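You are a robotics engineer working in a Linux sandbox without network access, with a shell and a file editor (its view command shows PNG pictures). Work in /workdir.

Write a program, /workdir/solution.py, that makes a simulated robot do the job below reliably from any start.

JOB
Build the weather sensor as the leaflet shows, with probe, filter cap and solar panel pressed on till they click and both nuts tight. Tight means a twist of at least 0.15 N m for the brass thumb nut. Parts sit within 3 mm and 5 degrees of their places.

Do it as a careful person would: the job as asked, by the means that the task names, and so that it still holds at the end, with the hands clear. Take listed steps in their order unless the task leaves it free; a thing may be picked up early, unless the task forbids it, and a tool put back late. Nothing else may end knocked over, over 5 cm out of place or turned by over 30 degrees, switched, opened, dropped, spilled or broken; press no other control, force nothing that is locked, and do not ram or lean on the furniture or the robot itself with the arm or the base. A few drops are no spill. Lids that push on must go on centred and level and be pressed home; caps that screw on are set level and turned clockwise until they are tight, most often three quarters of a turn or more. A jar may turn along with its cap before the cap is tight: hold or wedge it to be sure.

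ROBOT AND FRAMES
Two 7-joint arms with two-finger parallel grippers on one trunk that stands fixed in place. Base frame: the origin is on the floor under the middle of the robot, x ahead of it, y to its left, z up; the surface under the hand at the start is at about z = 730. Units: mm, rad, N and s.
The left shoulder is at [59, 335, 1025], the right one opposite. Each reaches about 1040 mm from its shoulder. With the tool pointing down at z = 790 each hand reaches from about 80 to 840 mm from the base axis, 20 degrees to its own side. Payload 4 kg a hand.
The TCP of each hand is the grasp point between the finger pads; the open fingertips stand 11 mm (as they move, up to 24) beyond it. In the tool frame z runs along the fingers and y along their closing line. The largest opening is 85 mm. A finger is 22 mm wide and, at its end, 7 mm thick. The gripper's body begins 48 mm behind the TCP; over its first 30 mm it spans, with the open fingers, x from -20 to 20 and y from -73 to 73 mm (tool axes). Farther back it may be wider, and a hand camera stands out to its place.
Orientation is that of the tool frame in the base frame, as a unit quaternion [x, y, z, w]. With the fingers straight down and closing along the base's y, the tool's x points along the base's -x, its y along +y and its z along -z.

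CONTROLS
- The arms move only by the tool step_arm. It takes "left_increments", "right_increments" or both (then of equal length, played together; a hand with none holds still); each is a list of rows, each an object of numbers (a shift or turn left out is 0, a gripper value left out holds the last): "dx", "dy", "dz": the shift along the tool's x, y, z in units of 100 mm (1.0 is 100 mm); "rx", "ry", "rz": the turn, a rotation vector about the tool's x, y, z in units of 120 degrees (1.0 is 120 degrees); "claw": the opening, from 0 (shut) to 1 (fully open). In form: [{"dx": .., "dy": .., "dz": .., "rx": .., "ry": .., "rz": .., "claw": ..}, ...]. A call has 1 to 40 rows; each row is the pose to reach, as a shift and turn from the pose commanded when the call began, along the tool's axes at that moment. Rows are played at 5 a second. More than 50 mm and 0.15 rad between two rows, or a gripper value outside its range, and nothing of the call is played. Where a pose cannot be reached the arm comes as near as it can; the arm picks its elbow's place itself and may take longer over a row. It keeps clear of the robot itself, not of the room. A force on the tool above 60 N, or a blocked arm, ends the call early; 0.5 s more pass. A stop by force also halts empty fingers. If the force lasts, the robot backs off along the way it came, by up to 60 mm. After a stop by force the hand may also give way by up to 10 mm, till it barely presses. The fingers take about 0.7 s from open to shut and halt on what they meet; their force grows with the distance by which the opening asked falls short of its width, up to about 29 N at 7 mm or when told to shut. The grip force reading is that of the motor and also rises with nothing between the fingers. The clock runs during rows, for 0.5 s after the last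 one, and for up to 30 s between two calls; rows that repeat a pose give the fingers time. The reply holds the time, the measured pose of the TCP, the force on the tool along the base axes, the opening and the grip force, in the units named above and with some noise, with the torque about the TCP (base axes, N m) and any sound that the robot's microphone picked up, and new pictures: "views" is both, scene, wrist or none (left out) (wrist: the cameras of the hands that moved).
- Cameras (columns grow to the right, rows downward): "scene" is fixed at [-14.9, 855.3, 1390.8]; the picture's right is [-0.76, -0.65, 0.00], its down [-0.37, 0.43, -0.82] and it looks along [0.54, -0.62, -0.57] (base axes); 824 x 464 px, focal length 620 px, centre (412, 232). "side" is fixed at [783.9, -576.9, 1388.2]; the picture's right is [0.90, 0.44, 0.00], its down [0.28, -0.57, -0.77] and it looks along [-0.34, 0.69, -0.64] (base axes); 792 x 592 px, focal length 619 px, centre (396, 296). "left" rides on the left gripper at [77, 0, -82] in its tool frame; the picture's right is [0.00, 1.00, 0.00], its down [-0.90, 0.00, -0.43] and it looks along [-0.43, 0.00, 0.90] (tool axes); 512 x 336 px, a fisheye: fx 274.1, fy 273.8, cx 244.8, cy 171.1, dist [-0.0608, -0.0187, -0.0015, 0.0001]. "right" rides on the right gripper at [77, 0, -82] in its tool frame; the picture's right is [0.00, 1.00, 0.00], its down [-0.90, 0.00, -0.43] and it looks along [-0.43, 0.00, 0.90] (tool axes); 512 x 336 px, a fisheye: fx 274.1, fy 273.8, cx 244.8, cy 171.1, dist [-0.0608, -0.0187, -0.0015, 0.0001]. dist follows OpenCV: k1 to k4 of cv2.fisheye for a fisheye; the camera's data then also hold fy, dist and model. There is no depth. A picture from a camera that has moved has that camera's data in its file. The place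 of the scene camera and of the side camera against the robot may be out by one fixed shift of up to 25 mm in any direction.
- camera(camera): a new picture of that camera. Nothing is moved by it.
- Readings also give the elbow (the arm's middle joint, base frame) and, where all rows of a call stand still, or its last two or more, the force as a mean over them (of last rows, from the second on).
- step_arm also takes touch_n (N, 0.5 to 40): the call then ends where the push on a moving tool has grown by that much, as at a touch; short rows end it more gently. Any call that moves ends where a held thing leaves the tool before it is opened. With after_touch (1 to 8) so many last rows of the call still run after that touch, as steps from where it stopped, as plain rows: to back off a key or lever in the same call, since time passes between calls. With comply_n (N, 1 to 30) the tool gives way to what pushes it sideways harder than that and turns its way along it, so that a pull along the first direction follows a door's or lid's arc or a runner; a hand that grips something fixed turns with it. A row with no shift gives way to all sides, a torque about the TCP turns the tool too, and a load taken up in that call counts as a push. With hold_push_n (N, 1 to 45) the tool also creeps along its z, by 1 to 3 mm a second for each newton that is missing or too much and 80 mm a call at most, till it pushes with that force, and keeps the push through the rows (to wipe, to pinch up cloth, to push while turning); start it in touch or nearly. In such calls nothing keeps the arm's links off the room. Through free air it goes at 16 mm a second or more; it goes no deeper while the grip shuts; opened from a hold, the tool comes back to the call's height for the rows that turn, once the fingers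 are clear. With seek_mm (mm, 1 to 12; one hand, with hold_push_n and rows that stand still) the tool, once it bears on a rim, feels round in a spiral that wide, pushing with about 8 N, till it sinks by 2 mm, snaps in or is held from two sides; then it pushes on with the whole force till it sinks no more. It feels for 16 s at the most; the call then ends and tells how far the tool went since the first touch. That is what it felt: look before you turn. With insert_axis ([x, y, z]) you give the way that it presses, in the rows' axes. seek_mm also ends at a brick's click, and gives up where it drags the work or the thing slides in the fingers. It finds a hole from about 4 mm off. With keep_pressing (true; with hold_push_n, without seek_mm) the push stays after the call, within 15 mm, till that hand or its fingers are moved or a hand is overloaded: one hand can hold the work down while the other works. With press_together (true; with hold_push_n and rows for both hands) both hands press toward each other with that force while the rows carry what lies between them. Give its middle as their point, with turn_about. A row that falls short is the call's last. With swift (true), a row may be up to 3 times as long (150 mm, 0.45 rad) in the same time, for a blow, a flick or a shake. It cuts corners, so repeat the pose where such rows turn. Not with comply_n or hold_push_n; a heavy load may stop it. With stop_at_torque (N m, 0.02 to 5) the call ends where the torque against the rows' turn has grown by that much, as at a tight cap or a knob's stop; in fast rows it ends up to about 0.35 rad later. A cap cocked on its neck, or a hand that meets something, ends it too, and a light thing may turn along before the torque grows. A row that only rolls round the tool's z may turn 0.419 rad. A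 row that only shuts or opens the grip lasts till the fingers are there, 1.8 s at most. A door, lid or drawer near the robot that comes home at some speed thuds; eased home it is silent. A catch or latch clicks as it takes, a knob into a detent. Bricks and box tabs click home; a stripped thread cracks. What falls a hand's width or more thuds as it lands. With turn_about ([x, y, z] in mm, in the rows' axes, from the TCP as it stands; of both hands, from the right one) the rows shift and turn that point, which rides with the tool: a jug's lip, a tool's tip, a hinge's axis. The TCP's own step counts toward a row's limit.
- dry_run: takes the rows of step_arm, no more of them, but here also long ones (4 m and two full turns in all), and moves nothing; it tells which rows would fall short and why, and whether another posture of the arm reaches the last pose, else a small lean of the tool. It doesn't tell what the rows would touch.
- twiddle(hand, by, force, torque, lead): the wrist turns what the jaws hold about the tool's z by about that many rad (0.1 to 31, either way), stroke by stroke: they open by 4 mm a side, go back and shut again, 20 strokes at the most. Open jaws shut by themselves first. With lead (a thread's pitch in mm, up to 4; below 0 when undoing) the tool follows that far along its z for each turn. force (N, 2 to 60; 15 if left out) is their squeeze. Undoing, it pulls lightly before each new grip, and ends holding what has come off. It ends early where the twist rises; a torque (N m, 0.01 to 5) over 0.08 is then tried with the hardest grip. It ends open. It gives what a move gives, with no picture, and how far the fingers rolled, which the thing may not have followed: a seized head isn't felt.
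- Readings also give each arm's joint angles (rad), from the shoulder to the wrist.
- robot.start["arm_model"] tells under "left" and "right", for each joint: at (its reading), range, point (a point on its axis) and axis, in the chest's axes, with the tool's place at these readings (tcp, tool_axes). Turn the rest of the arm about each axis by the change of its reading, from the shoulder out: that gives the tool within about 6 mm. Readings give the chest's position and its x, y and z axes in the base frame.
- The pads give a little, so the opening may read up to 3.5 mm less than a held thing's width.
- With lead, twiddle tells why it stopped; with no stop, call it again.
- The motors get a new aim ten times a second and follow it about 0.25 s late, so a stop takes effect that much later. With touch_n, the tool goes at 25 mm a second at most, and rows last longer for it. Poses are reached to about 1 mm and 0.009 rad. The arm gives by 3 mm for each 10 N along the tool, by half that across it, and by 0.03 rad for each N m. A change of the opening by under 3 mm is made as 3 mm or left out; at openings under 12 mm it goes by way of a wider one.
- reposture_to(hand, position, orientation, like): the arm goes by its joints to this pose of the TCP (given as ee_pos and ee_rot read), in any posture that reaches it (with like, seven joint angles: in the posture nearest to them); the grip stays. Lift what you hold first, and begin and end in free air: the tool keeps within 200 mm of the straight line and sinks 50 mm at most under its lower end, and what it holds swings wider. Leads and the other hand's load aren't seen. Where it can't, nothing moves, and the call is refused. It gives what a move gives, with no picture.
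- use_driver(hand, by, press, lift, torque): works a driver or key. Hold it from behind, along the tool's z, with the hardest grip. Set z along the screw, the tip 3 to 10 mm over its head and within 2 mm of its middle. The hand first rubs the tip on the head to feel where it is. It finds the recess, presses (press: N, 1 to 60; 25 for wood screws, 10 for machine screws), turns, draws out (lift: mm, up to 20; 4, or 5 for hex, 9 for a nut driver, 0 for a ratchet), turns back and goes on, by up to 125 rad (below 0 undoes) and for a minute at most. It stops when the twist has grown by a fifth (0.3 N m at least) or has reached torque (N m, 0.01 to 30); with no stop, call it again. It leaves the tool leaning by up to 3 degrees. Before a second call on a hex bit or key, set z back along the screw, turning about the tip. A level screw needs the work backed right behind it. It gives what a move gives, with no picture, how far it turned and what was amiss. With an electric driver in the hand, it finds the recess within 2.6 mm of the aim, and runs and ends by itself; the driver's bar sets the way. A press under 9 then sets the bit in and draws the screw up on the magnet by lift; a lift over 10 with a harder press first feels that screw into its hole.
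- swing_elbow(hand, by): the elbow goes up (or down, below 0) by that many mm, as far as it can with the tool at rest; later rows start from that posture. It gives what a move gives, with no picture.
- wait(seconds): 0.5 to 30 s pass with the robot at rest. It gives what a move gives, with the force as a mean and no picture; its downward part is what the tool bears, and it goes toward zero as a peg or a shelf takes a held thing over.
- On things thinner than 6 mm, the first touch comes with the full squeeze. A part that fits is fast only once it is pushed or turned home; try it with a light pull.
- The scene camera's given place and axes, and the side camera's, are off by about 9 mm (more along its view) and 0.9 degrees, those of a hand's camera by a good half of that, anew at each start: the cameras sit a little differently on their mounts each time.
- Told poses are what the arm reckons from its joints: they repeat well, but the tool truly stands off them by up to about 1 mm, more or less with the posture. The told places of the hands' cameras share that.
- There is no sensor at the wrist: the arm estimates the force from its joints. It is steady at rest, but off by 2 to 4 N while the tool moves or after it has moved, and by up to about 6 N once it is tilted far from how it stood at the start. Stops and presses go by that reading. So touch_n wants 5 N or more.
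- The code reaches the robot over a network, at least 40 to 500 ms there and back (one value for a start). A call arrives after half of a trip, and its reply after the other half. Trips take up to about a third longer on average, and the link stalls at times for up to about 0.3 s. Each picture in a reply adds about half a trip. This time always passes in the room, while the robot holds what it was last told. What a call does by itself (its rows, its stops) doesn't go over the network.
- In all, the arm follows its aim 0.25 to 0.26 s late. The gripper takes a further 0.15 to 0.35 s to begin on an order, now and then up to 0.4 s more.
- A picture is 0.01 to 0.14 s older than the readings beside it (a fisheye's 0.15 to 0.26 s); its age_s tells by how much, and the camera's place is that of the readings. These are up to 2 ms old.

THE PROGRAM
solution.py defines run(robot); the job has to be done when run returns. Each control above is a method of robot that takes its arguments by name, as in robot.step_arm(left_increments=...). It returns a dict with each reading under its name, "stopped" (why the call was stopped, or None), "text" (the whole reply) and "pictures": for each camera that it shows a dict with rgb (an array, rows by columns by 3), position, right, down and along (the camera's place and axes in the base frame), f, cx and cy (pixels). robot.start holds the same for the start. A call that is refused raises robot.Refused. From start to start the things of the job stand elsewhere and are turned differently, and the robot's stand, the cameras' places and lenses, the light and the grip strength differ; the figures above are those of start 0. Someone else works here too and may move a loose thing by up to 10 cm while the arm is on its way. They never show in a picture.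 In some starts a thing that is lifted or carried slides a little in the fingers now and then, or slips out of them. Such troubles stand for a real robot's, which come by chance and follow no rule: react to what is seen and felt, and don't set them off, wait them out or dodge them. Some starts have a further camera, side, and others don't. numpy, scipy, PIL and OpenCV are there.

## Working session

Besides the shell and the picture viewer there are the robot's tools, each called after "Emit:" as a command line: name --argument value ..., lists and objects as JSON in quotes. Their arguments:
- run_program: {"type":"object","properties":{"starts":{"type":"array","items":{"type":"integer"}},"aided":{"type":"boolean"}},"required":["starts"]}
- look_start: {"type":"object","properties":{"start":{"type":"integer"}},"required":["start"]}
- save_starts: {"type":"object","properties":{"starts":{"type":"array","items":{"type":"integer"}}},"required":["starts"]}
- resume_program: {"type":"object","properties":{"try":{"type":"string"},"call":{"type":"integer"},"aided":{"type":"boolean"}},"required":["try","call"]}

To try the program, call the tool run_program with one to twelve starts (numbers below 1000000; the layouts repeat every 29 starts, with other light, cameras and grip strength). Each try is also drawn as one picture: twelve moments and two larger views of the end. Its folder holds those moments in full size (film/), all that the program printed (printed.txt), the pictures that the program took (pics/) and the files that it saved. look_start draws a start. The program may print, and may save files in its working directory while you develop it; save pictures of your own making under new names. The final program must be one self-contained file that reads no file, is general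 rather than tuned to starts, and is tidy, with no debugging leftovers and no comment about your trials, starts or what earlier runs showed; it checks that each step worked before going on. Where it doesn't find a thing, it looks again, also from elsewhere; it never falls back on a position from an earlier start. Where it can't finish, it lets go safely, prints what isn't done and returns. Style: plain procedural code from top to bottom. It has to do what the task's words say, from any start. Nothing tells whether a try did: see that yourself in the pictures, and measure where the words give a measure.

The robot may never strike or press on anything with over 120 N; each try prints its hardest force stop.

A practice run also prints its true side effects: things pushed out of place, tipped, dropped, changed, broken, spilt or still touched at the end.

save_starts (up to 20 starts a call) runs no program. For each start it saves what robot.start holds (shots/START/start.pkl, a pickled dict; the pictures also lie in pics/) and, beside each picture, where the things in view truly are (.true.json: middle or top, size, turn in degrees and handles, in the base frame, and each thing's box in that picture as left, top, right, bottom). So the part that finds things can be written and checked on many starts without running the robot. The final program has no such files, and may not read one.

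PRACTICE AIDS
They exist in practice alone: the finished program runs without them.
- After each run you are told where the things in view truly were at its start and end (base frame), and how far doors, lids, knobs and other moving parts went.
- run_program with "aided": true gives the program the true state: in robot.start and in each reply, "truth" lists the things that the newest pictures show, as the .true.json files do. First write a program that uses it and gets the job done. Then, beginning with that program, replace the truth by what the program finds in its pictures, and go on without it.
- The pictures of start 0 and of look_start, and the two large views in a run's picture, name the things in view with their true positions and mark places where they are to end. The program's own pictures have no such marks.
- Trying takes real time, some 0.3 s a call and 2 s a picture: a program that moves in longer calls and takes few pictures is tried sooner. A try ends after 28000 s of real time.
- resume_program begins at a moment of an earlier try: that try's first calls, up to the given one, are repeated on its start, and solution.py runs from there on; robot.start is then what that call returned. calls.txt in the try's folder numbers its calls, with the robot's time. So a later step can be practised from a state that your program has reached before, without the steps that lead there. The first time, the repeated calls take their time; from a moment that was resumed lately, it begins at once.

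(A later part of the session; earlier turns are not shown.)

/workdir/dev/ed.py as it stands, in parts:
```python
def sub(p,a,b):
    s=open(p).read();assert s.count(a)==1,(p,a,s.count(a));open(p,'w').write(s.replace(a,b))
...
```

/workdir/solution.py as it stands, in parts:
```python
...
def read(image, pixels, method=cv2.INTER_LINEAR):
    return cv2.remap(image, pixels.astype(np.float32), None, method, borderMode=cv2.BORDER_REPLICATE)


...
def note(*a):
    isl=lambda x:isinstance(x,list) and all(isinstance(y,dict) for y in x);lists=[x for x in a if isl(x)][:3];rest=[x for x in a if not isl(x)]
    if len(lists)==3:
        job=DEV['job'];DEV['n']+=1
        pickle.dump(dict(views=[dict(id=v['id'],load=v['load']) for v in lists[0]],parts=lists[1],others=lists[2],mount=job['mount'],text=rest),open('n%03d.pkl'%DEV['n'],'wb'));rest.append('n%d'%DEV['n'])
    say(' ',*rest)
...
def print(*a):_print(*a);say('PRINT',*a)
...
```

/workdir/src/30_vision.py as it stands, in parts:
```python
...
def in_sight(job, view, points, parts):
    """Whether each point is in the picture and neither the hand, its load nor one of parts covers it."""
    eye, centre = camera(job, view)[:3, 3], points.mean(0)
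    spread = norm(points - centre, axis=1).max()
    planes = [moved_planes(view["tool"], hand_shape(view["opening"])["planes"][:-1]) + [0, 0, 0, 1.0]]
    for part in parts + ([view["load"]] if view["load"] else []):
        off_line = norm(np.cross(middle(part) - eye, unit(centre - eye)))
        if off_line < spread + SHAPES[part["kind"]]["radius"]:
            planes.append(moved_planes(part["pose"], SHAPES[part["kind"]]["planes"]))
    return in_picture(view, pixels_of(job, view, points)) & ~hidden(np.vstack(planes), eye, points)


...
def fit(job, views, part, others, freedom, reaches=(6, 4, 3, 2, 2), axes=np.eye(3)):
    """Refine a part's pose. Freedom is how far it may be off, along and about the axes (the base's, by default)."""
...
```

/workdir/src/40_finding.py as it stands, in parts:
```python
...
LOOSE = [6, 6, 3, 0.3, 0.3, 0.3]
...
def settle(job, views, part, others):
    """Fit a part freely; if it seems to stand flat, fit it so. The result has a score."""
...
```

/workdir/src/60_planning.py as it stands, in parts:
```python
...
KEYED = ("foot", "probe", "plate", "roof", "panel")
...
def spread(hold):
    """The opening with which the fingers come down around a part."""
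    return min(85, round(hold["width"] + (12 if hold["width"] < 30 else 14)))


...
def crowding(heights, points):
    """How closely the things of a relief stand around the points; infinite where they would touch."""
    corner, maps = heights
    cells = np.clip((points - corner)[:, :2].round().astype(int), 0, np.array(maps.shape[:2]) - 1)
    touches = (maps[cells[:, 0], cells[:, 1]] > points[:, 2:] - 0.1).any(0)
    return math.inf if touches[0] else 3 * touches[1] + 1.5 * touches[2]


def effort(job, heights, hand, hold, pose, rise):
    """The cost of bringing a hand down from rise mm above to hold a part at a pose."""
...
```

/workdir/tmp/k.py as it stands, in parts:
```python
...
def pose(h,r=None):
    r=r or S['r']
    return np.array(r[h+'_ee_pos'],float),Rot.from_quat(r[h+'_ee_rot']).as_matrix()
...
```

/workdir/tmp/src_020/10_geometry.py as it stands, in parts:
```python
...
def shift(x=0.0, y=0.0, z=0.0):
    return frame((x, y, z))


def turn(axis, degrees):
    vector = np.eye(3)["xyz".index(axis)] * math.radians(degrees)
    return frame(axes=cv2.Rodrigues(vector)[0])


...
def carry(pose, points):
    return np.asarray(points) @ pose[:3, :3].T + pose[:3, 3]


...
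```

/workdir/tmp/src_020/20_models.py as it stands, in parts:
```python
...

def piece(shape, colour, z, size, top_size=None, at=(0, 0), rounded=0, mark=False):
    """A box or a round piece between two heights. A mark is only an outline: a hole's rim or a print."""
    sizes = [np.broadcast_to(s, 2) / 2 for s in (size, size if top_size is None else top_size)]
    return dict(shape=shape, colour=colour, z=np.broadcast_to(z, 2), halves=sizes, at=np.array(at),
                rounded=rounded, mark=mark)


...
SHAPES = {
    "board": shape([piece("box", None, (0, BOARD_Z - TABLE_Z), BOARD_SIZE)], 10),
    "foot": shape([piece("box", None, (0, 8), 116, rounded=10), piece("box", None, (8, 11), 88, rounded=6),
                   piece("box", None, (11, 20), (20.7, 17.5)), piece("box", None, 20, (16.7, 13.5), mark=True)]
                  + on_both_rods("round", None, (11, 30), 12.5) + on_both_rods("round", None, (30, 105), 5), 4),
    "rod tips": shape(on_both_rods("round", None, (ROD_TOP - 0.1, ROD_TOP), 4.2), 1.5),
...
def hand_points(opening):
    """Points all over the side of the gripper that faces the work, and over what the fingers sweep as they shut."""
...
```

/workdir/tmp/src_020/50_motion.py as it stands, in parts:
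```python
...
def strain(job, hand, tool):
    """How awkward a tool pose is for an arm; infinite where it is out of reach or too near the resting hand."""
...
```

```bash
cd /workdir; cat src/50_motion.py src/60_planning.py
```

```text
# ---------------------------------------------------------------- the arms

HANDS = {"left": 1, "right": -1}
OTHER = {"left": "right", "right": "left"}
UPPER_ARM, FOREARM, WRIST_TO_TCP = 420.8, 314.4, 309.5
TRAVEL_Z = TABLE_Z + 185
GIVE = 0.3


def shoulder(job, hand):
    points = np.array(job["start"]["arm_model"][hand]["point"])
    return np.r_[points[0, :2], points[1, 2]] + job["start"]["chest position"]


def arm_frame(job, hand, at, pointing):
    """With the elbow up: the first six joint angles, and the tool's axes where the seventh is zero."""
    wrist = at - WRIST_TO_TCP * pointing - shoulder(job, hand)
    span, bearing = norm(wrist), math.atan2(wrist[1], wrist[0])
    bend = math.acos(max(-1, min(1, (span ** 2 - UPPER_ARM ** 2 - FOREARM ** 2) / (2 * UPPER_ARM * FOREARM))))
    dip = math.acos(wrist[2] / span) - math.atan2(FOREARM * math.sin(bend), UPPER_ARM + FOREARM * math.cos(bend))
    forearm = turn("z", math.degrees(bearing)) @ turn("y", math.degrees(dip + bend))
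    x, y, z = pointing @ forearm[:3, :3]
    twist, flex = math.atan(y / (x + 1e-12)), math.copysign(math.atan2(math.hypot(x, y), z), x)
    axes = forearm @ turn("z", math.degrees(twist)) @ turn("y", math.degrees(flex)) @ turn("z", 180)
    return [-HANDS[hand] * bearing, dip, 0.0, bend, HANDS[hand] * twist, flex], axes


def posture(job, hand, tool):
    joints, axes = arm_frame(job, hand, tool[:3, 3], tool[:3, 2])
    return np.array(joints + [HANDS[hand] * math.radians(heading(axes.T @ tool))])


def stance(job, hand, at, roll, pointing=-UP):
    """The tool pose at a point with the seventh joint at roll, leaning outward as far as the reach asks."""
    at = np.array(at, float)
    outward = unit((at - shoulder(job, hand)) * [1, 1, 0])
    for lean in np.arange(0, 1.2, 0.01):
        joints, axes = arm_frame(job, hand, at, unit(pointing + lean * outward))
        if joints[3] >= 0.55:
            break
    return frame(at) @ axes @ turn("z", HANDS[hand] * math.degrees(roll))


def rest_place(job, hand):
    return shoulder(job, hand) + [320, 110 * HANDS[hand], -10]


def strain(job, hand, tool):
    """How awkward a tool pose is for an arm; infinite where it is out of reach or too near the resting hand."""
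    _, _, _, bend, twist, flex, roll = posture(job, hand, tool)
    apart = norm((carry(tool, np.outer([0, -150, -310], UP)) - rest_place(job, OTHER[hand]))[:, :2], axis=1).min()
    if not (0.42 < bend < 2.4 and abs(flex) < 1.9 and abs(roll) < 2.6 and apart > 230):
        return math.inf
    near_limits = np.maximum(0, [0.7 - bend, bend - 1.9, 0.3 - abs(flex), abs(roll) - 1.8])
    return near_limits @ [8, 6, 8, 2] + 0.1 * abs(roll) + abs(twist)


def tool_pose(job, hand):
    reply = job["reply"]
    return frame(reply[hand + "_ee_pos"], Rotation.from_quat(reply[hand + "_ee_rot"]).as_matrix())


def play(job, hand, poses, opening=None, **options):
    """Send the tool through poses, one row each, and keep track of the pose that is commanded and of clicks.

    Opening is the width of the fingers for the first row, or a list with a width or None for each row.
    """
    rows = []
    for pose in poses:
        step = to_step(inv(job["aim"][hand]) @ pose) / np.repeat([100, math.radians(120)], 3)
        rows.append(dict(zip(("dx", "dy", "dz", "rx", "ry", "rz"), step.tolist())))
    for row, width in zip(rows, opening if isinstance(opening, list) else [opening]):
        if width is not None:
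            row["claw"] = float(np.clip(width / 85, 0, 1))
    reply = job["reply"] = job["robot"].step_arm(**{hand + "_increments": rows}, **options)
    job["clicked"] |= bool(re.search(r"heard:.*(snap|click)", reply["text"]))
    reached = tool_pose(job, hand)
    off = to_step(inv(poses[-1]) @ reached)
    fell_short = norm(off[:3]) > 2.5 + GIVE * 1.5 * options.get("touch_n", 0) or norm(off[3:]) > 0.02
    if reply["stopped"] and "on the row's line" in reply["text"]:
        in_first_row = "row 1 " in reply["stopped"] or np.allclose(poses[0], poses[-1])
        start, end = (job["aim"][hand], poses[0]) if in_first_row else (poses[0], poses[-1])
        line = to_step(inv(start) @ end)
        reached = start @ from_step(line * ((inv(start) @ reached)[:3, 3] @ line[:3]) / (line[:3] @ line[:3] + 1e-6))
    elif "hold_push_n" in options and not reply["stopped"]:
        reached = reached @ shift(z=GIVE * reply[hand + "_force"][2])
    elif not (reply["stopped"] or fell_short or "out of reach" in reply["text"]):
        reached = poses[-1]
    job["aim"][hand] = reached
    return reply


def between(start, end, pace, turning=0.145):
    """Poses along a straight line, the end included, that are no further apart than a row may be."""
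    step = to_step(inv(start) @ end)
    count = max(1, math.ceil(norm(step[:3]) / pace), math.ceil(norm(step[3:]) / turning))
    return [start @ from_step(step * (i + 1) / count) for i in range(count)]


def move(job, hand, goal, pace=35.0, rest=0, **options):
    """Move in a straight line, by pace mm a row, and stand still for some rows."""
    pace = max(pace, norm(goal[:3, 3] - job["aim"][hand][:3, 3]) / (39 - rest))
    return play(job, hand, between(job["aim"][hand], goal, pace) + [goal] * rest, **options)


def unhindered(reply):
    if reply["stopped"]:
        raise RuntimeError(f"a move was stopped: {reply['stopped']}")
    return reply


def rise(job, hand, by, **options):
    return unhindered(move(job, hand, shift(z=by) @ job["aim"][hand], pace=20, **options))


def lower(job, hand, goal, heights, force):
    """Go straight down through some heights over goal till the tool touches; tell whether it did."""
    reply = play(job, hand, [shift(z=height) @ goal for height in heights], touch_n=force)
    if reply["stopped"] and "as much as was asked" in reply["text"]:
        return True
    unhindered(reply)
    return False


def reposture(job, hand, goal, onward):
    """Go to goal by the joints, with the wrist flexed to the side that suits the onward pose."""
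    joints = posture(job, hand, goal)
    flipped = joints - [0, 0, 0, 0, math.copysign(math.pi, joints[4]), 2 * joints[5], math.copysign(math.pi, joints[6])]
    like = min(joints, flipped, key=lambda angles: norm(angles - posture(job, hand, onward)))
    reply = job["reply"] = job["robot"].reposture_to(
        hand=hand, position=goal[:3, 3].tolist(), orientation=Rotation.from_matrix(goal[:3, :3]).as_quat().tolist(),
        like=like.tolist())
    job["aim"][hand] = tool_pose(job, hand) if reply["stopped"] else goal
    unhindered(reply)


def aloft(job, hand, tool):
    """A tool pose raised clear of everything on the table, and drawn in if the reach asks for that."""
    wrist = carry(tool, -WRIST_TO_TCP * UP) - shoulder(job, hand)
    height = max(wrist[2], TRAVEL_Z + WRIST_TO_TCP * (1 - tool[2, 2]) / 2 - shoulder(job, hand)[2])
    drawn_in = min(1, math.sqrt(720 ** 2 - height ** 2) / norm(wrist[:2]))
    return frame(np.r_[wrist[:2] * drawn_in, height] - wrist) @ tool


def travel(job, hand, goal, **options):
    """Go up, across by the joints, and down to goal."""
    raised, over_goal = aloft(job, hand, job["aim"][hand]), aloft(job, hand, goal)
    if raised[2, 3] > job["aim"][hand][2, 3] + 10:
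        unhindered(move(job, hand, raised))
    stops = (raised[:3, 3] + over_goal[:3, 3]) / 2, raised[:3, 3]
    detours = [[stance(job, hand, (*stop[:2], TRAVEL_Z), posture(job, hand, goal)[6] / 2)] for stop in stops]
    for detour in [[], *detours]:
        if norm(to_step(inv(job["aim"][hand]) @ over_goal) * np.repeat([1, 100], 3)) < 15:
            break
        with contextlib.suppress(job["robot"].Refused):
            for pose in detour:
                reposture(job, hand, pose, pose)
            reposture(job, hand, over_goal, goal)
    else:
        unhindered(move(job, hand, over_goal))
    return unhindered(move(job, hand, goal, **options))


def park(job, hand):
    """Take a hand out of the way, unless it is there."""
    if norm(job["aim"][hand][:3, 3] - rest_place(job, hand)) > 10:
        travel(job, hand, stance(job, hand, rest_place(job, hand), 0.8))


# ---------------------------------------------------------------- choosing how to hold a part

ROUND = ("probe", "cap", "spacer", "nut")
HOVER = 55.0
ROD_REACH = 688.0
KEYED = ("foot", "probe", "plate", "roof", "panel")
# The width between the fingers when they close along the part's y and along its x, and how low on it they reach.
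HOLDS = {"foot": (17.5, 20.7, 12.5), "plate": (61, 45, 14.5), "roof": (34.7, 22.7, 15), "panel": (70, 40, 11),
         "probe": (16, 16, 15), "cap": (16, 16, 5), "spacer": (12.5, 12.5, 9), "nut": (22.8, 22.8, 7)}


def spread(hold):
    """The opening with which the fingers come down around a part."""
    return min(85, round(hold["width"] + (12 if hold["width"] < 30 else 14)))


@functools.cache
def holds(kind):
    """The ways to hold a part. Grip is the tool's pose in the part's axes; lean is how far it is off the part's axis."""
    top, deep, found = 2 * SHAPES[kind]["middle"][2], HOLDS[kind][2], []
    leans, lows, sideways = (10, 20, 30, 40), (deep,), (0,)
    if kind in ROUND:
        leans = (10, 20, 30, 38, 52, 60, 90) + ((120, 128, 142, 150) if kind in ("nut", "cap") else ())
        lows, sideways = (deep, max(deep + 3, 11), 1.5), (0, -3, 3, -6, 6)
    if kind in ("plate", "roof"):
        leans, sideways = range(10, 70, 10), (0, -8, 8)
    if kind == "panel":
        leans, lows, sideways = (15, 30, 38, 52, 60, 70, 80, 90, 120), (deep, 3), (0, -8, 8)
    band = np.arange(*{"nut": (4, 14), "probe": (10, 32)}.get(kind, (0, top)), 0.5)
    for lean, low, side in itertools.product((0, *leans, *np.negative(leans)), lows, sideways):
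        above = low + 11 * abs(math.sin(math.radians(lean)))
        tip = shift(side, 0, above if abs(lean) <= 90 else top - above) @ turn("y", 180 + lean)
        on_pad = carry(inv(tip), np.outer(band, UP))
        covered = 0.5 * ((on_pad[:, 2] < 0) & (abs(on_pad[:, 0]) < 11)).sum()
        cost = abs(lean) / 15 + abs(side) / 3 + (low != deep) + max(0, 8 - covered)
        for yaw in range(0, 360, 15 if kind in ROUND else 90) if covered > 2.5 else ():
            width, askew = HOLDS[kind][yaw % 180 != 0], kind == "probe" and yaw % 180 != 0
            found.append(dict(grip=turn("z", yaw) @ tip @ shift(z=-fingertip(width)), width=width, yaw=yaw, lean=lean,
                              cost=cost + 2 * askew, square=lean == 0 and side == 0 and low >= deep))
    # A round part that lies close along something else can only be taken by its two ends.
    for yaw, roll in itertools.product((0, 180), (-90, 90)) if kind in ROUND else ():
        tip = shift(z=top / 2) @ turn("z", yaw) @ turn("y", 90) @ turn("z", roll) @ shift(z=HOLDS[kind][0] / 2 - 2)
        found.append(dict(grip=tip @ shift(z=-fingertip(top)), width=top, yaw=yaw, lean=90, cost=11, square=False))
    # A plate or roof that lies upside down is taken by its sloping wall, which the fingers slide onto.
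    for yaw, roll in itertools.product(range(0, 360, 90), (-90, 90)) if kind in ("plate", "roof") else ():
        rim = turn("z", yaw) @ shift(SHAPES[kind]["hull"][:, 0].max() - 1.7, 0, 1.4) @ turn("y", -49) @ turn("z", roll)
        found.append(dict(grip=rim @ shift(z=10 - fingertip(4)), width=4, yaw=yaw, lean=131, cost=9, square=False,
                          slide=13))
    return sorted(found, key=lambda hold: hold["cost"])


def scene(job, without=None):
    """The board and all the parts whose places are known."""
    parts = [job["board"], job["foot"]] + job["loose"]
    return [member for part in parts if part is not without for member in members(part)]


def backdrop(job, area):
    """The height of what stands behind the board: the leaflet, a heap of cloth to its right, and the wall."""
    behind, along, _ = (area - job["board"]["pose"][:3, 3] - [BOARD_SIZE[0] / 2, 0, 0]).transpose(2, 0, 1)
    leaflet = 3 * np.clip(behind, 0, 110) * (along > 70)
    cloth = 1.2 * np.sqrt(np.maximum(0, 105 ** 2 - (behind - 105) ** 2 - (along + 88) ** 2))
    return (TABLE_Z + leaflet + cloth + 1000 * (behind > 185)).astype(np.float32)


def relief(job, without):
    """Maps of the height of all that a hand must keep off, widened by nothing, by a little and by more."""
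    area = grid(job["board"]["pose"][:3, 3], (900, 1400), 1.0)
    heights = backdrop(job, area)
    for part in scene(job, without):
        cells = np.maximum(carry(part["pose"], SHAPES[part["kind"]]["hull"]) - area[0, 0], 12).astype(int)
        window = tuple(slice(low - 12, high + 12) for low, high in zip(cells.min(0)[:2], cells.max(0)))
        heights[window] = np.maximum(heights[window], ground([part], area[window]))
    discs = [cv2.getStructuringElement(cv2.MORPH_ELLIPSE, (size, size)) for size in (3, 7, 17)]
    return area[0, 0], np.dstack([cv2.dilate(heights, disc) for disc in discs])


def crowding(heights, points):
    """How closely the things of a relief stand around the points; infinite where they would touch."""
    corner, maps = heights
    cells = np.clip((points - corner)[:, :2].round().astype(int), 0, np.array(maps.shape[:2]) - 1)
    touches = (maps[cells[:, 0], cells[:, 1]] > points[:, 2:] - 0.1).any(0)
    return math.inf if touches[0] else 3 * touches[1] + 1.5 * touches[2]


def effort(job, heights, hand, hold, pose, rise):
    """The cost of bringing a hand down from rise mm above to hold a part at a pose."""
    tool = pose @ hold["grip"]
    cost = strain(job, hand, tool)
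    if cost < math.inf:
        cost = max(cost, strain(job, hand, shift(z=rise) @ tool)) + crowding(heights, carry(tool, hand_points(spread(hold))))
    return cost


def levelled(part):
    """A round part's pose, spun so that its y axis is level; a spacer's with either end on top."""
    pose, kind = part["pose"], part["kind"]
    if kind in ROUND and abs(pose[2, 2]) < 0.995:
        pose = pose @ turn("z", math.degrees(math.atan2(pose[2, 1], pose[2, 0])))
    ends = [pose, turned_over(dict(part, pose=pose))["pose"]] if kind == "spacer" else [pose]
    return [end for end in ends if kind != "spacer" or end[2, 2] > -0.3]


def free_spots(job, heights, part):
    """Places on the board, in easy reach of the building hand, where a part can be set down and taken again."""
    radius = norm(SHAPES[part["kind"]]["hull"][:, :2], axis=1).max()
    corner, maps = heights
    to_edge = cv2.distanceTransform((abs(maps[..., 0] - BOARD_Z) < 2).astype(np.uint8), cv2.DIST_L2, 5)[::5, ::5]
    to_thing = cv2.distanceTransform((maps[..., 0] < BOARD_Z + 2).astype(np.uint8), cv2.DIST_L2, 5)[::5, ::5]
    places = corner[:2] + 5 * np.dstack(np.indices(to_edge.shape))
    reach = norm(places - shoulder(job, job["builder"])[:2], axis=2)
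    way = norm(places - middle(part)[:2], axis=2)
    if part["kind"] == "foot":
        scores = -way - 3 * np.maximum(0, reach + ROD_X - ROD_REACH + 5)
    else:
        to_foot = norm(places - middle(job["foot"])[:2], axis=2)
        scores = 3 * np.minimum(to_thing, max(60, radius + 12)) + np.minimum(to_foot, 190)
        scores -= 0.3 * way + 3 * np.maximum(0, reach - 670)
    scores = np.where(to_edge > max(0.9 * radius, 35), scores + 1000, -1)
    return [places[row, column] for _, row, column in peaks(scores[None], 24, 4) if scores[row, column] > 0]


def ways_to_pick(job, heights, part, purpose, count=200):
    """The easiest ways to take hold of a part that also allow what is to be done with it. Mishaps shuffle them."""
    picks, chance = [], np.random.default_rng(job["mishaps"])
    for hold, pose in itertools.product(holds(part["kind"]), levelled(part)):
        fits = {"seat": hold["square"], "stand": abs(hold["lean"]) <= 60, "lie": abs(hold["lean"]) > 45}[purpose]
        _, askew, pointing = pose[2] @ hold["grip"][:, :3]
        level = part["kind"] in SQUARES or abs(askew) < 0.22 + 0.05 * job["mishaps"]
        if fits and level and pointing < -0.45 and len(picks) < count:
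            for hand in [job["builder"]] if purpose == "seat" else HANDS:
                cost = hold["cost"] + 8 * abs(askew) + effort(job, heights, hand, hold, pose, HOVER)
                cost += max(0, job["mishaps"] - 1) * chance.random()
                picks += [dict(hand=hand, hold=hold, pose=pose, cost=cost)] if cost < math.inf else []
    return sorted(picks, key=lambda pick: pick["cost"])[:60]


def goals(job, heights, part, seat, purpose):
    """The poses that a part may be brought to for a purpose, each with the cost of going on from there."""
    kind = part["kind"]
    if purpose == "seat":
        return [] if seat is None else [(seat @ turn("z", yaw), 0) for yaw in range(0, 360, 180 if kind in KEYED else 15)]
    tipped, found = turn("y", 51 if kind == "panel" else 90) @ frame(-SHAPES[kind]["middle"]), []
    if kind in SQUARES:
        # Let go like this, on one edge, it topples the right way up.
        edge = shift(SHAPES[kind]["hull"][:, 0].max())
        tipped = edge @ turn("y", 66) @ inv(edge)
    for rank, spot in enumerate(free_spots(job, heights, part)):
        for yaw in [heading(part["pose"])] if kind == "foot" else range(0, 360, 30):
            pose = shift(*spot, BOARD_Z) @ turn("z", yaw)
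            onward = (1 - abs(pose[:2, 0] @ unit(spot - shoulder(job, job["builder"])[:2]))) * (kind in KEYED) / 2
            if purpose == "lie":
                pose = pose @ shift(z=-carry(tipped, SHAPES[kind]["hull"])[:, 2].min()) @ tipped
                picks = ways_to_pick(job, heights, dict(part, pose=pose), "stand", 6)
                onward = picks[0]["cost"] if picks else 30
            found.append((pose, rank + onward))
    return found


def plan(job, part, seat, given=None):
    """The best hand, hold and goal for a part: its seat if one grip gets it there, or else a better place to lie."""
    heights, best = relief(job, part), dict(cost=math.inf)
    for purpose in ("seat", "stand", "lie"):
        picks = [dict(given, cost=0)] if given else ways_to_pick(job, heights, part, purpose)
        for pick, (goal, onward) in itertools.product(picks, picks and goals(job, heights, part, seat, purpose)):
            for spin in (-pick["hold"]["yaw"], 180 - pick["hold"]["yaw"]) if purpose == "lie" else (0,):
                pose, cost = goal @ turn("z", spin), pick["cost"] + onward
                if cost < best["cost"]:
                    above = max(50, (BOARD_Z + ROD_TOP + 14 - pose[2, 3]) * (purpose == "seat"))
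                    cost += effort(job, heights, pick["hand"], pick["hold"], shift(z=1.5) @ pose, above)
                if cost < best["cost"]:
                    cost += 0.3 * norm(to_step(inv(pick["pose"]) @ pose)[3:])
                    best = min(best, dict(pick, cost=cost, goal=pose), key=lambda way: way["cost"])
        if best["cost"] < math.inf:
            return dict(best, purpose=purpose)
    return None
```

```bash
cd /workdir; cat src/70_looking.py src/80_handling.py; cat dev/hooks.py dev/drops.py
```

```text
# ---------------------------------------------------------------- looking around

# Points to look at, from the middle of the board, each with the roll of the wrist.
SURVEY = {"right": [(-150, -330, 2.3), (-150, -130, 2.2), (-40, -220, 1.4), (100, -270, 0.9), (130, -120, 0.1),
                    (110, -340, -0.2)],
          "left": [(-150, 420, 2.3), (-150, 240, 2.3), (-150, 60, 2.2), (20, 220, 1.2), (20, 440, 0.0), (130, 280, 0.0),
                   (130, 60, 0.2)]}


def view_of(job, hand):
    reply = job["reply"]
    return make_view(hand, reply["pictures"][hand], tool_pose(job, hand), reply[hand + "_opening"])


def look_at(job, hand, point, roll, aside=0):
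    """A view of a point from well above it, with the hand kept in front of what stands behind the board."""
    at = np.r_[min(point[0], job["board"]["pose"][0, 3] + 40), point[1] + aside, TRAVEL_Z + 15]
    pointing = unit(np.r_[point[:2], BOARD_Z - 100] - at)
    park(job, OTHER[hand])
    travel(job, hand, stance(job, hand, at, roll, pointing), opening=85, views="wrist")
    return view_of(job, hand)


def survey(job, offset):
    centre = job["board"]["pose"][:3, 3]
    return [look_at(job, hand, centre + [x + offset, y + offset, 0], roll - offset / 100)
            for hand, points in SURVEY.items() for x, y, roll in points]


def whole_area(job):
    return grid(job["board"]["pose"][:3, 3] + [-20, 20, BOARD_Z - TABLE_Z], (480, 1040))


def missing(job, kinds):
    """How many parts of each of these kinds are still needed and have no known place."""
    known = [part["kind"] for part in job["loose"] + job["foot"]["riders"]]
    counts = {kind: [step[0] for step in STEPS].count(kind) - known.count(kind) for kind in kinds}
    return {kind: count for kind, count in counts.items() if count > 0}


def foot_views(job, rolls, height=TRAVEL_Z):
    hand = job["builder"] = min(HANDS, key=lambda hand: norm(shoulder(job, hand) - middle(job["foot"])))
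    park(job, OTHER[hand])
    above, views = np.r_[middle(job["foot"])[:2], height], []
    for roll in rolls:
        travel(job, hand, stance(job, hand, above, roll), opening=85, rest=1, views="wrist")
        views.append(view_of(job, hand))
    return views


def by_rod_tips(job, view, foot):
    """The foot's pose as the tips of its rods show it, if both are in full sight: the plates on it have some play."""
    riders, offsets = members(foot)[1:], [shift(*nearby[:3, 3] / 3) for nearby in NEARBY[:5]]
    tips = best_fit(job, [view], dict(kind="rod tips", pose=foot["pose"]), riders, np.divide(STANDING, 10), offsets)
    whole = in_sight(job, view, carry(tips["pose"], SHAPES["rod tips"]["hull"]), riders).all()
    note('tips',whole,'%.2f'%tips["score"],delta(foot["pose"],tips["pose"]))
    return tips["pose"] if whole and tips["score"] > 0.55 else foot["pose"]


def check_foot(job, view, newest=None):
    """Follow small moves of the foot. Newest is a part that may have been built on since the last look."""
    foot, others, tries = job["foot"], scene(job, job["foot"]), []
    wider = [shift(x, y) for x in range(-8, 9, 4) for y in range(-8, 9, 4)]
    for offsets, enough in ((NEARBY[:1], 0.55), (NEARBY[1:], 0.42), (wider, 0)):
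        for more in ([newest], []) if newest else ([],):
            guess = dict(foot, riders=foot["riders"] + more)
            tries.append(best_fit(job, [view], guess, others, [3, 3, 0.05, 0.0005, 0.0005, 0.05], offsets))
        seen = best_of(tries)
        if seen["score"] > enough:
            break
    note('foot',[view],[seen],others,'%.2f'%seen["score"],len(tries),delta(foot["pose"],seen["pose"]))
    if seen["score"] < 0.33:
        job["lost"]["foot"] = middle(foot)
        raise RuntimeError("the foot is not where it was")
    covered = any(rider["kind"] == "plate" for rider in seen["riders"])
    foot["pose"] = by_rod_tips(job, view, seen) if covered else seen["pose"]


def take_stock(job):
    """Find the board, the foot and the parts, and learn from them how the cameras sit on the hands."""
    job["board"] = find_board(job, [view_of(dict(reply=job["start"]), hand) for hand in HANDS])
    for hand in HANDS:
        travel(job, hand, stance(job, hand, rest_place(job, hand), 2.3))
    views, squares = [], []
    for offset in (0, 40, -20):
        views += survey(job, offset)
        job["board"] = find_board(job, views)
        calibrate(job, views, [job["board"]], (14, 14, 10, 8, 6, 4, 3, 2))
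        squares = find(job, views, dict(foot=1, roof=1, plate=3), whole_area(job), [])
        if len(squares) > 2 and squares[0]["kind"] == "foot":
            break
    else:
        raise LookupError("the foot was not found")
    calibrate(job, views, squares, (8, 6, 6, 4, 4, 3, 3, 2, 2, 2))
    job["foot"] = dict(squares[0], riders=[])
    close = foot_views(job, (-1.4, 0.1, 1.7), BOARD_Z + 150)
    if min(best_fit(job, [view], job["foot"], [], LOOSE, NEARBY[:5])["score"] for view in close) < 0.33:
        raise RuntimeError("the foot is not where it was")
    calibrate(job, views + 2 * close, [job["foot"]] + squares[1:], (5, 4, 3, 3, 2, 2, 2))
    job["board"] = fit(job, views, job["board"], squares, STANDING)
    job["loose"] = find(job, views + close, missing(job, ("roof", "plate", *SPOTS)), whole_area(job), scene(job))
    return True


def search(job, kind, around, views):
    """Look for a part near where it was last, on the table and on the sensor. The list has it, or is empty."""
    hand = min(HANDS, key=lambda hand: norm(shoulder(job, hand) - around))
    others = scene(job)
    areas = [grid(np.r_[around[:2], BOARD_Z], 440 if kind in SQUARES else 340)]
    if views:
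        deck = ground(others, carry(job["foot"]["pose"], (0, 38, 0)))
        areas.append(grid(np.r_[middle(job["foot"])[:2], deck], 260 if kind in SQUARES else 140))
        areas.append(grid(np.r_[middle(job["foot"])[:2], BOARD_Z + ROD_TOP - 10], 260 if kind in SQUARES else 100))
    for looks, least in ((((0.2, -50), (1.7, 50)), SURE), (((-1.3, 0), (2.4, -30)), DOUBTFUL)):
        views = views + [look_at(job, hand, around, roll, aside) for roll, aside in looks]
        found = [part for area in areas for part in find(job, views, {kind: 1}, area, others)]
        if kind in SQUARES and not any(part["score"] > 0.65 for part in found):
            found += find_fallen(job, views, kind, around, others)
        note('search',kind,views,found[:],others,str([(middle(p).round().tolist(),round(angle(p['pose'][:3,2],UP)),round(float(p['score']),2)) for p in sorted(found,key=lambda p:-p['score'])[:2]]))
        if any(part["score"] > least for part in found):
            return [best_of(found)]
    return []


def find_foot_again(job):
    """Look for the foot near where it was, by the outline of the topmost plate on it if there is one."""
    foot, others = job["foot"], scene(job, job["foot"])
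    top = [part for part in members(foot) if part["kind"] in SQUARES][-1]
    around, views = np.r_[job["lost"]["foot"][:2], top["pose"][2, 3]], []
    for looks in (((0.2, -50), (1.7, 50)), ((-1.3, 0), (2.4, -30))):
        views += [look_at(job, job["builder"], around, roll, aside) for roll, aside in looks]
        guesses = [dict(foot, pose=pose @ turn("z", yaw) @ inv(top["pose"]) @ foot["pose"]) for yaw in (0, 180)
                   for poses in square_guesses(job, views, top["kind"], grid(around, 440), []) for pose in poses]
        guesses = [guess for guess in guesses if guess["pose"][:3, 0] @ foot["pose"][:3, 0] > 0]
        seen = best_of(best_fit(job, views, fit(job, views, guess, others, STANDING), others, STANDING, NEARBY[:1])
                       for guess in [foot] + guesses)
        note('foot again',views,[seen],others,'%.2f'%seen["score"],delta(foot["pose"],seen["pose"]))
        if seen["score"] > 0.42:
            foot["pose"] = seen["pose"]
            del job["lost"]["foot"]
            check_foot(job, foot_views(job, (0.1,))[0])
            return
    raise RuntimeError("the foot was not found again")


def search_everywhere(job, kind):
    """Take stock of the loose parts anew. If none of a kind turns up, it is to be sought on the sensor."""
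    job["surveys"] += 1
    if job["surveys"] > 5:
        raise LookupError(f"no {kind} was found")
    views = survey(job, (-20, 40, 15)[job["surveys"] % 3])
    job["loose"] = []
    job["loose"] = find(job, views, missing(job, ("roof", "plate", *SPOTS)), whole_area(job), scene(job))
    note('survey',stock(job))
    if not any(part["kind"] == kind for part in job["loose"]):
        job["lost"][kind] = middle(job["foot"])


# ---------------------------------------------------------------- taking and setting down


def forget(job, part):
    job["loose"] = [other for other in job["loose"] if other is not part]


def lose(job, part):
    """Give up a part's place, and keep in mind where to look for it."""
    forget(job, part)
    job["lost"][part["kind"]] = middle(part)


def same_place(kind, a, b):
    off, centre = inv(a) @ b, SHAPES[kind]["middle"]
    turned = abs(heading(off)) if kind in KEYED and a[2, 2] > 0.9 else 0
    return norm(carry(off, centre) - centre) < 2.5 and angle(off[:3, 2], UP) < 8 and turned < 8


def refit(job, views, part):
    """A part that was found from afar, fitted to close views of it."""
    kind, others = part["kind"], scene(job, part)
    standing = abs(part["pose"][2, 2]) > 0.9999
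    freedom = STANDING if standing else LOOSE
    seen = best_fit(job, views, part, others, freedom, NEARBY[:5])
    if kind in STRIPES:
        seen = best_fit(job, views, right_way_round(job, views, seen, others), others, freedom, NEARBY[:5])
    if not standing or (seen["score"] < 0.45 and len(views) > 1):
        seen = settle(job, views, seen, others)
    if kind == "probe":
        freedom = STANDING if seen["pose"][2, 2] > 0.9999 else LOOSE
        seen = best_spin(job, views, seen, others, freedom, range(-84, 96, 12))
    return dict(seen, score=support(job, views[-1:], seen, others))


def inspect(job, part, way):
    """Hover over a part and fit it anew. Tell whether it lies as the way of taking it assumes."""
    hand, kind, views = way["hand"], part["kind"], part.get("views", [])[-2:]
    park(job, OTHER[hand])
    hover = shift(z=HOVER) @ way["pose"] @ way["hold"]["grip"]
    if not views and (part["pose"][2, 2] < 0.9999 or kind in ("probe", "nut")):
        roll = posture(job, hand, hover)[6]
        views.append(look_at(job, hand, middle(part), roll - math.copysign(1.5, roll)))
    travel(job, hand, hover, opening=spread(way["hold"]), rest=2, views="wrist")
    views.append(view_of(job, hand))
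    seen = refit(job, views, part)
    note('inspect',kind,views,[seen],scene(job,part),'%.2f'%seen["score"],delta(part["pose"],seen["pose"]))
    if seen["score"] < FAINT.get(kind, 0.35):
        lose(job, part)
        raise RuntimeError(f"the {kind} is not where it was")
    as_assumed = same_place(kind, part["pose"], seen["pose"])
    way["pose"] = seen["pose"] @ inv(part["pose"]) @ way["pose"]
    if kind in ROUND and abs(seen["pose"][2, 2]) < 0.995:
        way["pose"] = min(levelled(seen), key=lambda pose: norm(pose - way["pose"]))
    part.update(seen, views=views)
    return as_assumed


def grasp(job, part, way):
    """Take hold of the part below the hand, and lift it."""
    hand, hold, grip = way["hand"], way["hold"], way["pose"] @ way["hold"]["grip"]
    lose(job, part)
    start = grip @ shift(z=-hold.get("slide", 0))
    unhindered(move(job, hand, shift(z=HOVER - 8) @ start))
    if lower(job, hand, start, np.linspace(HOVER - 13, 0, 10), 9) and job["aim"][hand][2, 3] > start[2, 3] + 3:
        raise RuntimeError(f"the fingers met something on the way to the {part['kind']}")
    if "slide" in hold:
        move(job, hand, grip, pace=4, touch_n=9)
    tool = tool_pose(job, hand)
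    opening = play(job, hand, [job["aim"][hand]] * 2, opening=0)[hand + "_opening"]
    note('grasp',opening,delta(grip,tool))
    if not hold["width"] - 4 < opening < hold["width"] + 2:
        raise RuntimeError(f"the fingers shut to {opening:.0f} mm on the {part['kind']}")
    off = to_step(inv(tool) @ grip) * [1, 0, 1, 0, 1, 0]
    job["held"] = dict(kind=part["kind"], hand=hand, hold=dict(hold, grip=hold["grip"] @ inv(from_step(off))))
    del job["lost"][part["kind"]]
    rise(job, hand, 6 if part["kind"] == "foot" else HOVER)


def load(job):
    """The held part, where it is now."""
    held = job["held"]
    return dict(kind=held["kind"], pose=tool_pose(job, held["hand"]) @ inv(held["hold"]["grip"]))


def release(job):
    """Let go; the part counts as lost until its place is confirmed."""
    held = job["held"]
    lose(job, load(job))
    job["held"] = None
    play(job, held["hand"], [job["aim"][held["hand"]]] * 2, opening=spread(held["hold"]))


def set_down(job, goal):
    hand, kind, hold = job["held"]["hand"], job["held"]["kind"], job["held"]["hold"]
    tool = goal @ hold["grip"]
    if kind == "foot":
        move(job, hand, shift(z=6) @ tool, pace=4, touch_n=8)
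        touched = lower(job, hand, job["aim"][hand], np.arange(-1.5, -10, -1.5), 5)
    else:
        travel(job, hand, shift(z=25) @ tool, rest=1)
        touched = lower(job, hand, tool, [20, 15, 11, 8, *np.arange(6, -4, -1.5)], 6)
    note('set down',touched,delta(tool,tool_pose(job,hand)))
    release(job)
    if "slide" in hold:
        move(job, hand, job["aim"][hand] @ shift(z=-3 * hold["slide"]), pace=8)
    rise(job, hand, 50)
    if kind != "foot" and not (kind in SQUARES and goal[2, 2] < 0.9):
        del job["lost"][kind]
        job["loose"].append(dict(kind=kind, pose=goal))


def recover(job):
    """After a mishap: set down what is still held, and get both hands clear."""
    held = job["held"]
    if held:
        job["reply"] = job["robot"].wait(seconds=1)
        if job["reply"][held["hand"] + "_opening"] < 2:
            lose(job, load(job))
            job["held"] = None
        else:
            way = plan(job, load(job), None, dict(held, pose=load(job)["pose"]))
            spot = free_spots(job, relief(job, None), load(job))[0]
            straight_down = stance(job, held["hand"], (*spot, BOARD_Z + 28), 0.0) @ inv(held["hold"]["grip"])
            set_down(job, way["goal"] if way else straight_down)
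    for hand in HANDS:
        if job["aim"][hand][2, 3] < TRAVEL_Z - 10:
            if job["reply"][hand + "_grip_force"] > 5:
                play(job, hand, [job["aim"][hand]] * 2, opening=job["reply"][hand + "_opening"] + 9)
            move(job, hand, aloft(job, hand, job["aim"][hand]), pace=15)




# ======== development hooks
import pickle,time,traceback,base64,zlib
DEV=dict(job=None,calls=0,n=0,t0=time.time(),views=[],log=[])
def say(*a):
    DEV['log'].append(' '.join(str(x) for x in a))
    with open('log.txt','a') as f:f.write(DEV['log'][-1]+'\n')
def note(*a):
    isl=lambda x:isinstance(x,list) and all(isinstance(y,dict) for y in x);lists=[x for x in a if isl(x)][:3];rest=[x for x in a if not isl(x)]
    if len(lists)==3:
        job=DEV['job'];DEV['n']+=1
        pickle.dump(dict(views=[dict(id=v['id'],load=v['load']) for v in lists[0]],parts=lists[1],others=lists[2],mount=job['mount'],text=rest),open('n%03d.pkl'%DEV['n'],'wb'));rest.append('n%d'%DEV['n'])
    say(' ',*rest)
_mv=make_view
def make_view(hand,picture,tool,opening):
    v=_mv(hand,picture,tool,opening)
    if DEV.get('last') is picture:v['id']=len(DEV['views'])-1;return v
    DEV['last']=picture;v['id']=len(DEV['views']);DEV['views'].append(1)
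    pickle.dump((hand,picture,tool,opening),open('v%03d.pkl'%v['id'],'wb'));return v
class Spy:
    def __init__(s,r):s.r=r;s.start=dict(r.start,pictures={h:dict(position=[0,0,0],right=[1,0,0],down=[0,1,0],along=[0,0,1]) for h in HANDS}) if RESUME else r.start;s.Refused=r.Refused
    def __getattr__(s,n):
        def f(**k):
            try:r=getattr(s.r,n)(**k)
            except s.r.Refused as e:
                say('   !',DEV['calls'],n,'REFUSED',e);raise
            DEV['calls']+=1
            if time.time()-DEV['t0']>LIMIT:say('TIME UP');raise SystemExit
            with open('calls.pkl','ab') as g:pickle.dump((DEV['calls'],n,k,{a:b for a,b in r.items() if a!='pictures'}),g)
            x=[l for l in r['text'].split('\n') if l.strip() and not l.startswith(('left_','right_','chest','time')) and 'joints allow' not in l and 'stops so far' not in l]
            h=k.get('hand') or ('left' if 'left_increments' in k else 'right')
            if (x or r.get('stopped')) and not DEV.get('quiet'):say('   !',DEV['calls'],n,'t%s'%r.get('time'),'STOP' if r.get('stopped') else '',' | '.join(x)[:600],'F',r.get(h+'_force'),'T',r.get(h+'_wrist_torque'),'op',r.get(h+'_opening'))
            return r
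        return f
def delta(a,b):return ' '.join('%.1f'%x for x in to_step(inv(a)@b)*[1,1,1,57.3,57.3,57.3]).replace('-0.0','0').replace('0.0','0')
def stock(job):return ' '.join('%s:%.0f:%.2f'%(p['kind'],angle(p['pose'][:3,2],UP),p['score']) for p in job['loose'])
_print=print
def print(*a):_print(*a);say('PRINT',*a)
_ts,_in,_run=take_stock,install,run
def state(job):
    d={k:v for k,v in job.items() if k not in('robot','reply','start')}
    d['loose']=[{k:v for k,v in p.items() if k!='views'} for p in d['loose']];d['foot']={k:v for k,v in d['foot'].items() if k!='views'}
    return d|dict(start={k:job['start'][k] for k in('arm_model','chest position')})
def take_stock(job):
    DEV['job']=job
    if RESUME:
        DEV['calls'],old=pickle.loads(zlib.decompress(base64.b64decode(RESUME)));job.update(old);return True
    r=_ts(job);say('stock',stock(job));return r
def install(job,kind,seat):
    k=DEV['step']=DEV.get('step',-1)+1
    if k<len(job['foot']['riders']):return
    if k>=STOP_AT:raise SystemExit
    pickle.dump((DEV['calls'],state(job)),open('job%02d.pkl'%k,'wb'))
    say('STEP',k,kind,'call',DEV['calls'],'t',job['reply']['time'],'real %.0f'%(time.time()-DEV['t0']));return _in(job,kind,seat)
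def run(robot):
    try:_run(Spy(robot))
    except SystemExit:pass
    except Exception:say(traceback.format_exc()[-900:]);_print('CRASH')
    say('END riders',len(DEV['job']['foot']['riders']),'t',DEV['job']['reply']['time'],'real %.0f'%(time.time()-DEV['t0']));_print(DEV['log'][-1])
_aim=aim_at_seat;_done=set();_rng=None
CHANCE=dict(probe=.35,cap=.35,plate=.5,roof=.6,spacer=.2,nut=.5,panel=.8)
def aim_at_seat(job,seat,wary):
    global _rng
    if _rng is None:_rng=np.random.default_rng(int(abs(job['foot']['pose'][0,3])*1000)%100000)
    k=DEV['step'];held=job['held'];hand=held['hand']
    if k not in _done:
        _done.add(k)
        if _rng.random()<CHANCE[held['kind']]:
            a=aloft(job,hand,job['aim'][hand]);clear=max(ROD_TOP-seat[2,3],entry_height(held['kind'],seat))+20
            b=aloft(job,hand,shift(z=clear)@job['foot']['pose']@seat@held['hold']['grip']@(shift(60,20) if held['kind']=='probe' else shift()))
            d=a[:3,3]-b[:3,3];L=norm(d);r=_rng.random()*(min(L,90) if _rng.random()<.6 else L)
            at=frame(unit(d)*r)@b
            travel(job,hand,frame(unit(d)*min(50,L-r+1))@at)
            P=between(job['aim'][hand],at,15)
            play(job,hand,P,opening=[None]*max(0,len(P)-2)+[held['hold']['width']+8]);play(job,hand,[job['aim'][hand]]*2,opening=0)
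            say('DROP',held['kind'],'%.0f of %.0f'%(r,L))
            raise RuntimeError('DROP %s %.0f'%(held['kind'],r))
    return _aim(job,seat,wary)
def tighten(job,seat):return True
```

```bash
cd /workdir; cat > dev/final.py <<'E'
import glob,re,subprocess,sys
s=''.join(open(f).read() for f in sorted(glob.glob('/workdir/src/*.py')))
s=''.join(l for l in s.splitlines(True) if not l.lstrip().startswith('note('))
s=s.rstrip('\n')+'\n'
out=sys.argv[1] if len(sys.argv)>1 else '/workdir/solution.py'
open(out,'w').write(s);compile(s,out,'exec')
for i,l in enumerate(s.splitlines(),1):
    if len(l)>120:print('long',i,len(l),l)
print(len(s.splitlines()),'lines')
E
python dev/final.py tmp/final.py; cat dev/lint.py; cat dev/ed.py; python -m pyflakes tmp/final.py; cat dev/t25.py; nproc
```

```text
long 718 123     parts = [settle(job, views, fit(job, views, guess, others, LOOSE, (12, 12, 10, 8, 8, 6)), others) for guess in guesses]
long 909 121     """The ways to hold a part. Grip is the tool's pose in the part's axes; lean is how far it is off the part's axis."""
long 981 125         cost = max(cost, strain(job, hand, shift(z=rise) @ tool)) + crowding(heights, carry(tool, hand_points(spread(hold))))
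long 1032 122         return [] if seat is None else [(seat @ turn("z", yaw), 0) for yaw in range(0, 360, 180 if kind in KEYED else 15)]
long 1536 121     """Whether a nut stops nearly every stroke or, where the fingers slip first, has had far more turns than it needs."""
1696 lines
import ast,builtins,sys
src=open('/workdir/solution.py').read();t=ast.parse(src)
names={n.id for n in ast.walk(t) if isinstance(n,ast.Name) and isinstance(n.ctx,ast.Store)}
top=set(dir(builtins))
for n in t.body:
    if isinstance(n,(ast.FunctionDef,ast.ClassDef)):top.add(n.name)
    elif isinstance(n,(ast.Import,ast.ImportFrom)):top|={(a.asname or a.name) for a in n.names}
    else:top|={m.id for m in ast.walk(n) if isinstance(m,ast.Name) and isinstance(m.ctx,ast.Store)}
used={n.id for n in ast.walk(t) if isinstance(n,ast.Name) and isinstance(n.ctx,ast.Load)}
for f in t.body:
    if isinstance(f,ast.FunctionDef):
        loc={m.id for m in ast.walk(f) if isinstance(m,ast.Name) and isinstance(m.ctx,ast.Store)}|{m.arg for m in ast.walk(f) if isinstance(m,ast.arg)}|{m.name for m in ast.walk(f) if isinstance(m,(ast.FunctionDef,ast.ExceptHandler)) and m is not f}
        ld={m.id for m in ast.walk(f) if isinstance(m,ast.Name) and isinstance(m.ctx,ast.Load)}
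        fn={n.name for n in t.body if isinstance(n,ast.FunctionDef)}
        for x in ld-loc-top:print('undefined',f.name,x)
        for x in loc-ld-{'_',None}:print('unused',f.name,x)
        for x in loc&fn:print('shadows',f.name,x)
print('unused top',top-used-set(dir(builtins))-{'run'})
def sub(p,a,b):
    s=open(p).read();assert s.count(a)==1,(p,a,s.count(a));open(p,'w').write(s.replace(a,b))
def between(p,a,b,new):
    s=open(p).read();i=s.index(a);j=s.index(b,i) if b else len(s);open(p,'w').write(s[:i]+new+s[j:])
import glob
G,M,V,F,MO,P,L,H,B=[(glob.glob('/workdir/src/%d0_*'%i) or [None])[0] for i in range(1,10)]
exec(open('/workdir/dev/lay.py').read())
TR=[]
def simulate(job,s):
    out=[];t0=time.time()
    rods = carry(job['foot']["pose"], [(-ROD_X, 0, 0), (ROD_X, 0, 0)]);rr=norm((rods - shoulder(job, 'left'))[:, :2], axis=1).max()
    if rr>ROD_REACH+3:
        w=plan(job,job['foot'],None);out.append('FOOT %.0f %s'%(rr,w and (w['goal']-job['foot']['pose'])[:2,3].round()))
        if w:job['foot']['pose']=w['goal']
    for kind,seat in STEPS:
        for it in range(5):
            ps=sorted([p for p in job['loose'] if p['kind']==kind],key=lambda p:norm(middle(p)-middle(job['foot']))-300*p.get('v',0))
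            if not ps:out.append(kind+' absent');break
            for p in ps:
                w=plan(job,p,job['foot']['pose']@seat)
                if w:break
            tl=angle(p['pose'][:3,2],UP);forget(job,p)
            if not w:out.append('[%s t%.0f NONE %s]'%(kind,tl,middle(p).round()));break
            if (w['purpose']!='seat' and tl>12) or w['cost']>7:out.append('[%s t%.0f %s %s L%d c%.0f>%s]'%(kind,tl,w['hand'][0],w['purpose'],w['hold']['lean'],w['cost'],w['goal'][:2,3].round()))
            elif w['purpose']!='seat':out.append('.')
            if min((w['pose']@w['hold']['grip'])[2,2]**2,(w['goal']@w['hold']['grip'])[2,2]**2)<0.7:TR.append((s,kind,w['hand'],(w['pose']@w['hold']['grip']).round(6).tolist(),(w['goal']@w['hold']['grip']).round(6).tolist()))
            if w['purpose']=='seat':break
            job['loose'].append(dict(kind=kind,pose=w['goal'],v=1))
        else:out.append(kind+' LOOP')
        job['foot']['riders'].append(dict(kind=kind,pose=seat))
    print(s,''.join(out),'%.0fs'%(time.time()-t0),flush=True)
if __name__=='__main__' and sys.argv[1:]:
  for s in range(int(sys.argv[1]),29,2):simulate(layout(s),s)
  pickle.dump(TR,open('tmp/tr%s.pkl'%sys.argv[1],'wb'))
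2
python3.13: No module named pyflakes
```

```bash
cd /workdir; python - <<'E'
exec(open('dev/ed.py').read())
sub(F,'''    parts = [settle(job, views, fit(job, views, guess, others, LOOSE, (12, 12, 10, 8, 8, 6)), others) for guess in guesses]
''','''    guesses = [fit(job, views, guess, others, LOOSE, (12, 12, 10, 8, 8, 6)) for guess in guesses]
    parts = [settle(job, views, guess, others) for guess in guesses]
''')
sub(P,'''"""The ways to hold a part. Grip is the tool's pose in the part's axes; lean is how far it is off the part's axis."""''','''"""The ways to hold a part. Grip is the tool's pose in the part's axes, lean its angle to the part's axis."""''')
sub(P,'''        cost = max(cost, strain(job, hand, shift(z=rise) @ tool)) + crowding(heights, carry(tool, hand_points(spread(hold))))
''','''        cost = max(cost, strain(job, hand, shift(z=above) @ tool))
        cost += crowding(heights, carry(tool, hand_points(spread(hold))))
''')
sub(P,'def effort(job, heights, hand, hold, pose, rise):\n    """The cost of bringing a hand down from rise mm above to hold a part at a pose."""','def effort(job, heights, hand, hold, pose, above):\n    """The cost of bringing a hand down from some mm above to hold a part at a pose."""')
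sub(P,'''        return [] if seat is None else [(seat @ turn("z", yaw), 0) for yaw in range(0, 360, 180 if kind in KEYED else 15)]
''','''        yaws = range(0, 360, 180 if kind in KEYED else 15)
        return [] if seat is None else [(seat @ turn("z", yaw), 0) for yaw in yaws]
''')
sub(B,'''"""Whether a nut stops nearly every stroke or, where the fingers slip first, has had far more turns than it needs."""''','''"""Whether a nut stops nearly every stroke or, where the fingers slip first, has had turns to spare."""''')
sub(V,'''    spread = norm(points - centre, axis=1).max()''','''    extent = norm(points - centre, axis=1).max()''')
sub(V,'off_line < spread + SHAPES','off_line < extent + SHAPES')
sub(M,'def piece(shape, colour','def piece(form, colour')
sub(M,'return dict(shape=shape, colour=colour','return dict(shape=form, colour=colour')
E
python dev/final.py; python dev/lint.py; (timeout 560 python dev/t25.py 0 > tmp/p0.txt &  timeout 560 python dev/t25.py 1 > tmp/p1.txt; wait); cat tmp/p0.txt tmp/p1.txt | sort -n | cut -c1-250
```

```text
1699 lines
shadows shape middle
unused set_down touched
unused top set()
0 [panel t52 r lie L-90 c10>[ 575. -110.]] 9s
1 [cap t95 l stand L60 c19>[ 546. -130.]]..... 11s
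2 ..... 10s
3 FOOT 709 [-31.   4.]..... 11s
4 . 7s
5 [spacer t89 r stand L-30 c8>[497. -46.]].. 8s
6 [probe t90 l stand L52 c10>[726. 370.]].... 10s
7 ... 9s
8 ..[panel t25 r stand L0 c3>[ 566. -110.]] 9s
9 ...... 12s
10 [cap t89 l lie L90 c18>[ 576. -113.]][cap t90 l stand L-30 c7>[ 571. -105.]]...... 15s
11 [cap t89 r stand L52 c13>[496. -60.]][spacer t90 l lie L90 c19>[492.  67.]][spacer t90 l stand L-30 c9>[496.  75.]].. 14s
12 .....[nut t7 l seat L0 c7>[663. 269.]]. 8s
13 . 7s
14 . 7s
15 . 7s
16 [probe t92 l lie L-90 c12>[577. 359.]][probe t90 l stand L52 c7>[577. 381.]].... 11s
17 .... 7s
18 ... 8s
19 [spacer t90 l stand L-38 c11>[ 496. -125.]]. 8s
20 [cap t92 l lie L-120 c15>[ 486. -155.]][cap t90 r stand L52 c9>[ 536. -110.]][spacer t89 r stand L-30 c11>[ 506. -115.]]..[nut t178 r lie L-120 c20>[503. -95.]][nut t90 l stand L-30 c7>[496. -95.]].. 17s
21 [probe t89 l lie L-90 c12>[496. 354.]][probe t90 l stand L-52 c8>[496. 376.]][cap t89 l stand L52 c8>[ 536. -119.]]... 14s
22 ...... 9s
23 [spacer t90 r stand L-38 c10>[496. -95.]]..... 10s
24 .. 6s
25 [probe t90 l stand L52 c8>[571. 480.]]. 7s
26 ...[nut t55 l stand L10 c5>[ 556. -105.]]. 8s
27 ....[spacer t90 r stand L60 c14>[596. 215.]].... 10s
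28 [probe t91 l stand L-52 c11>[691. 375.]].[spacer t92 r stand L-30 c9>[596. 265.]]..[spacer t90 r stand L60 c9>[596. 265.]][roof t0 l stand L30 c7>[726. 265.]]. 10s
```

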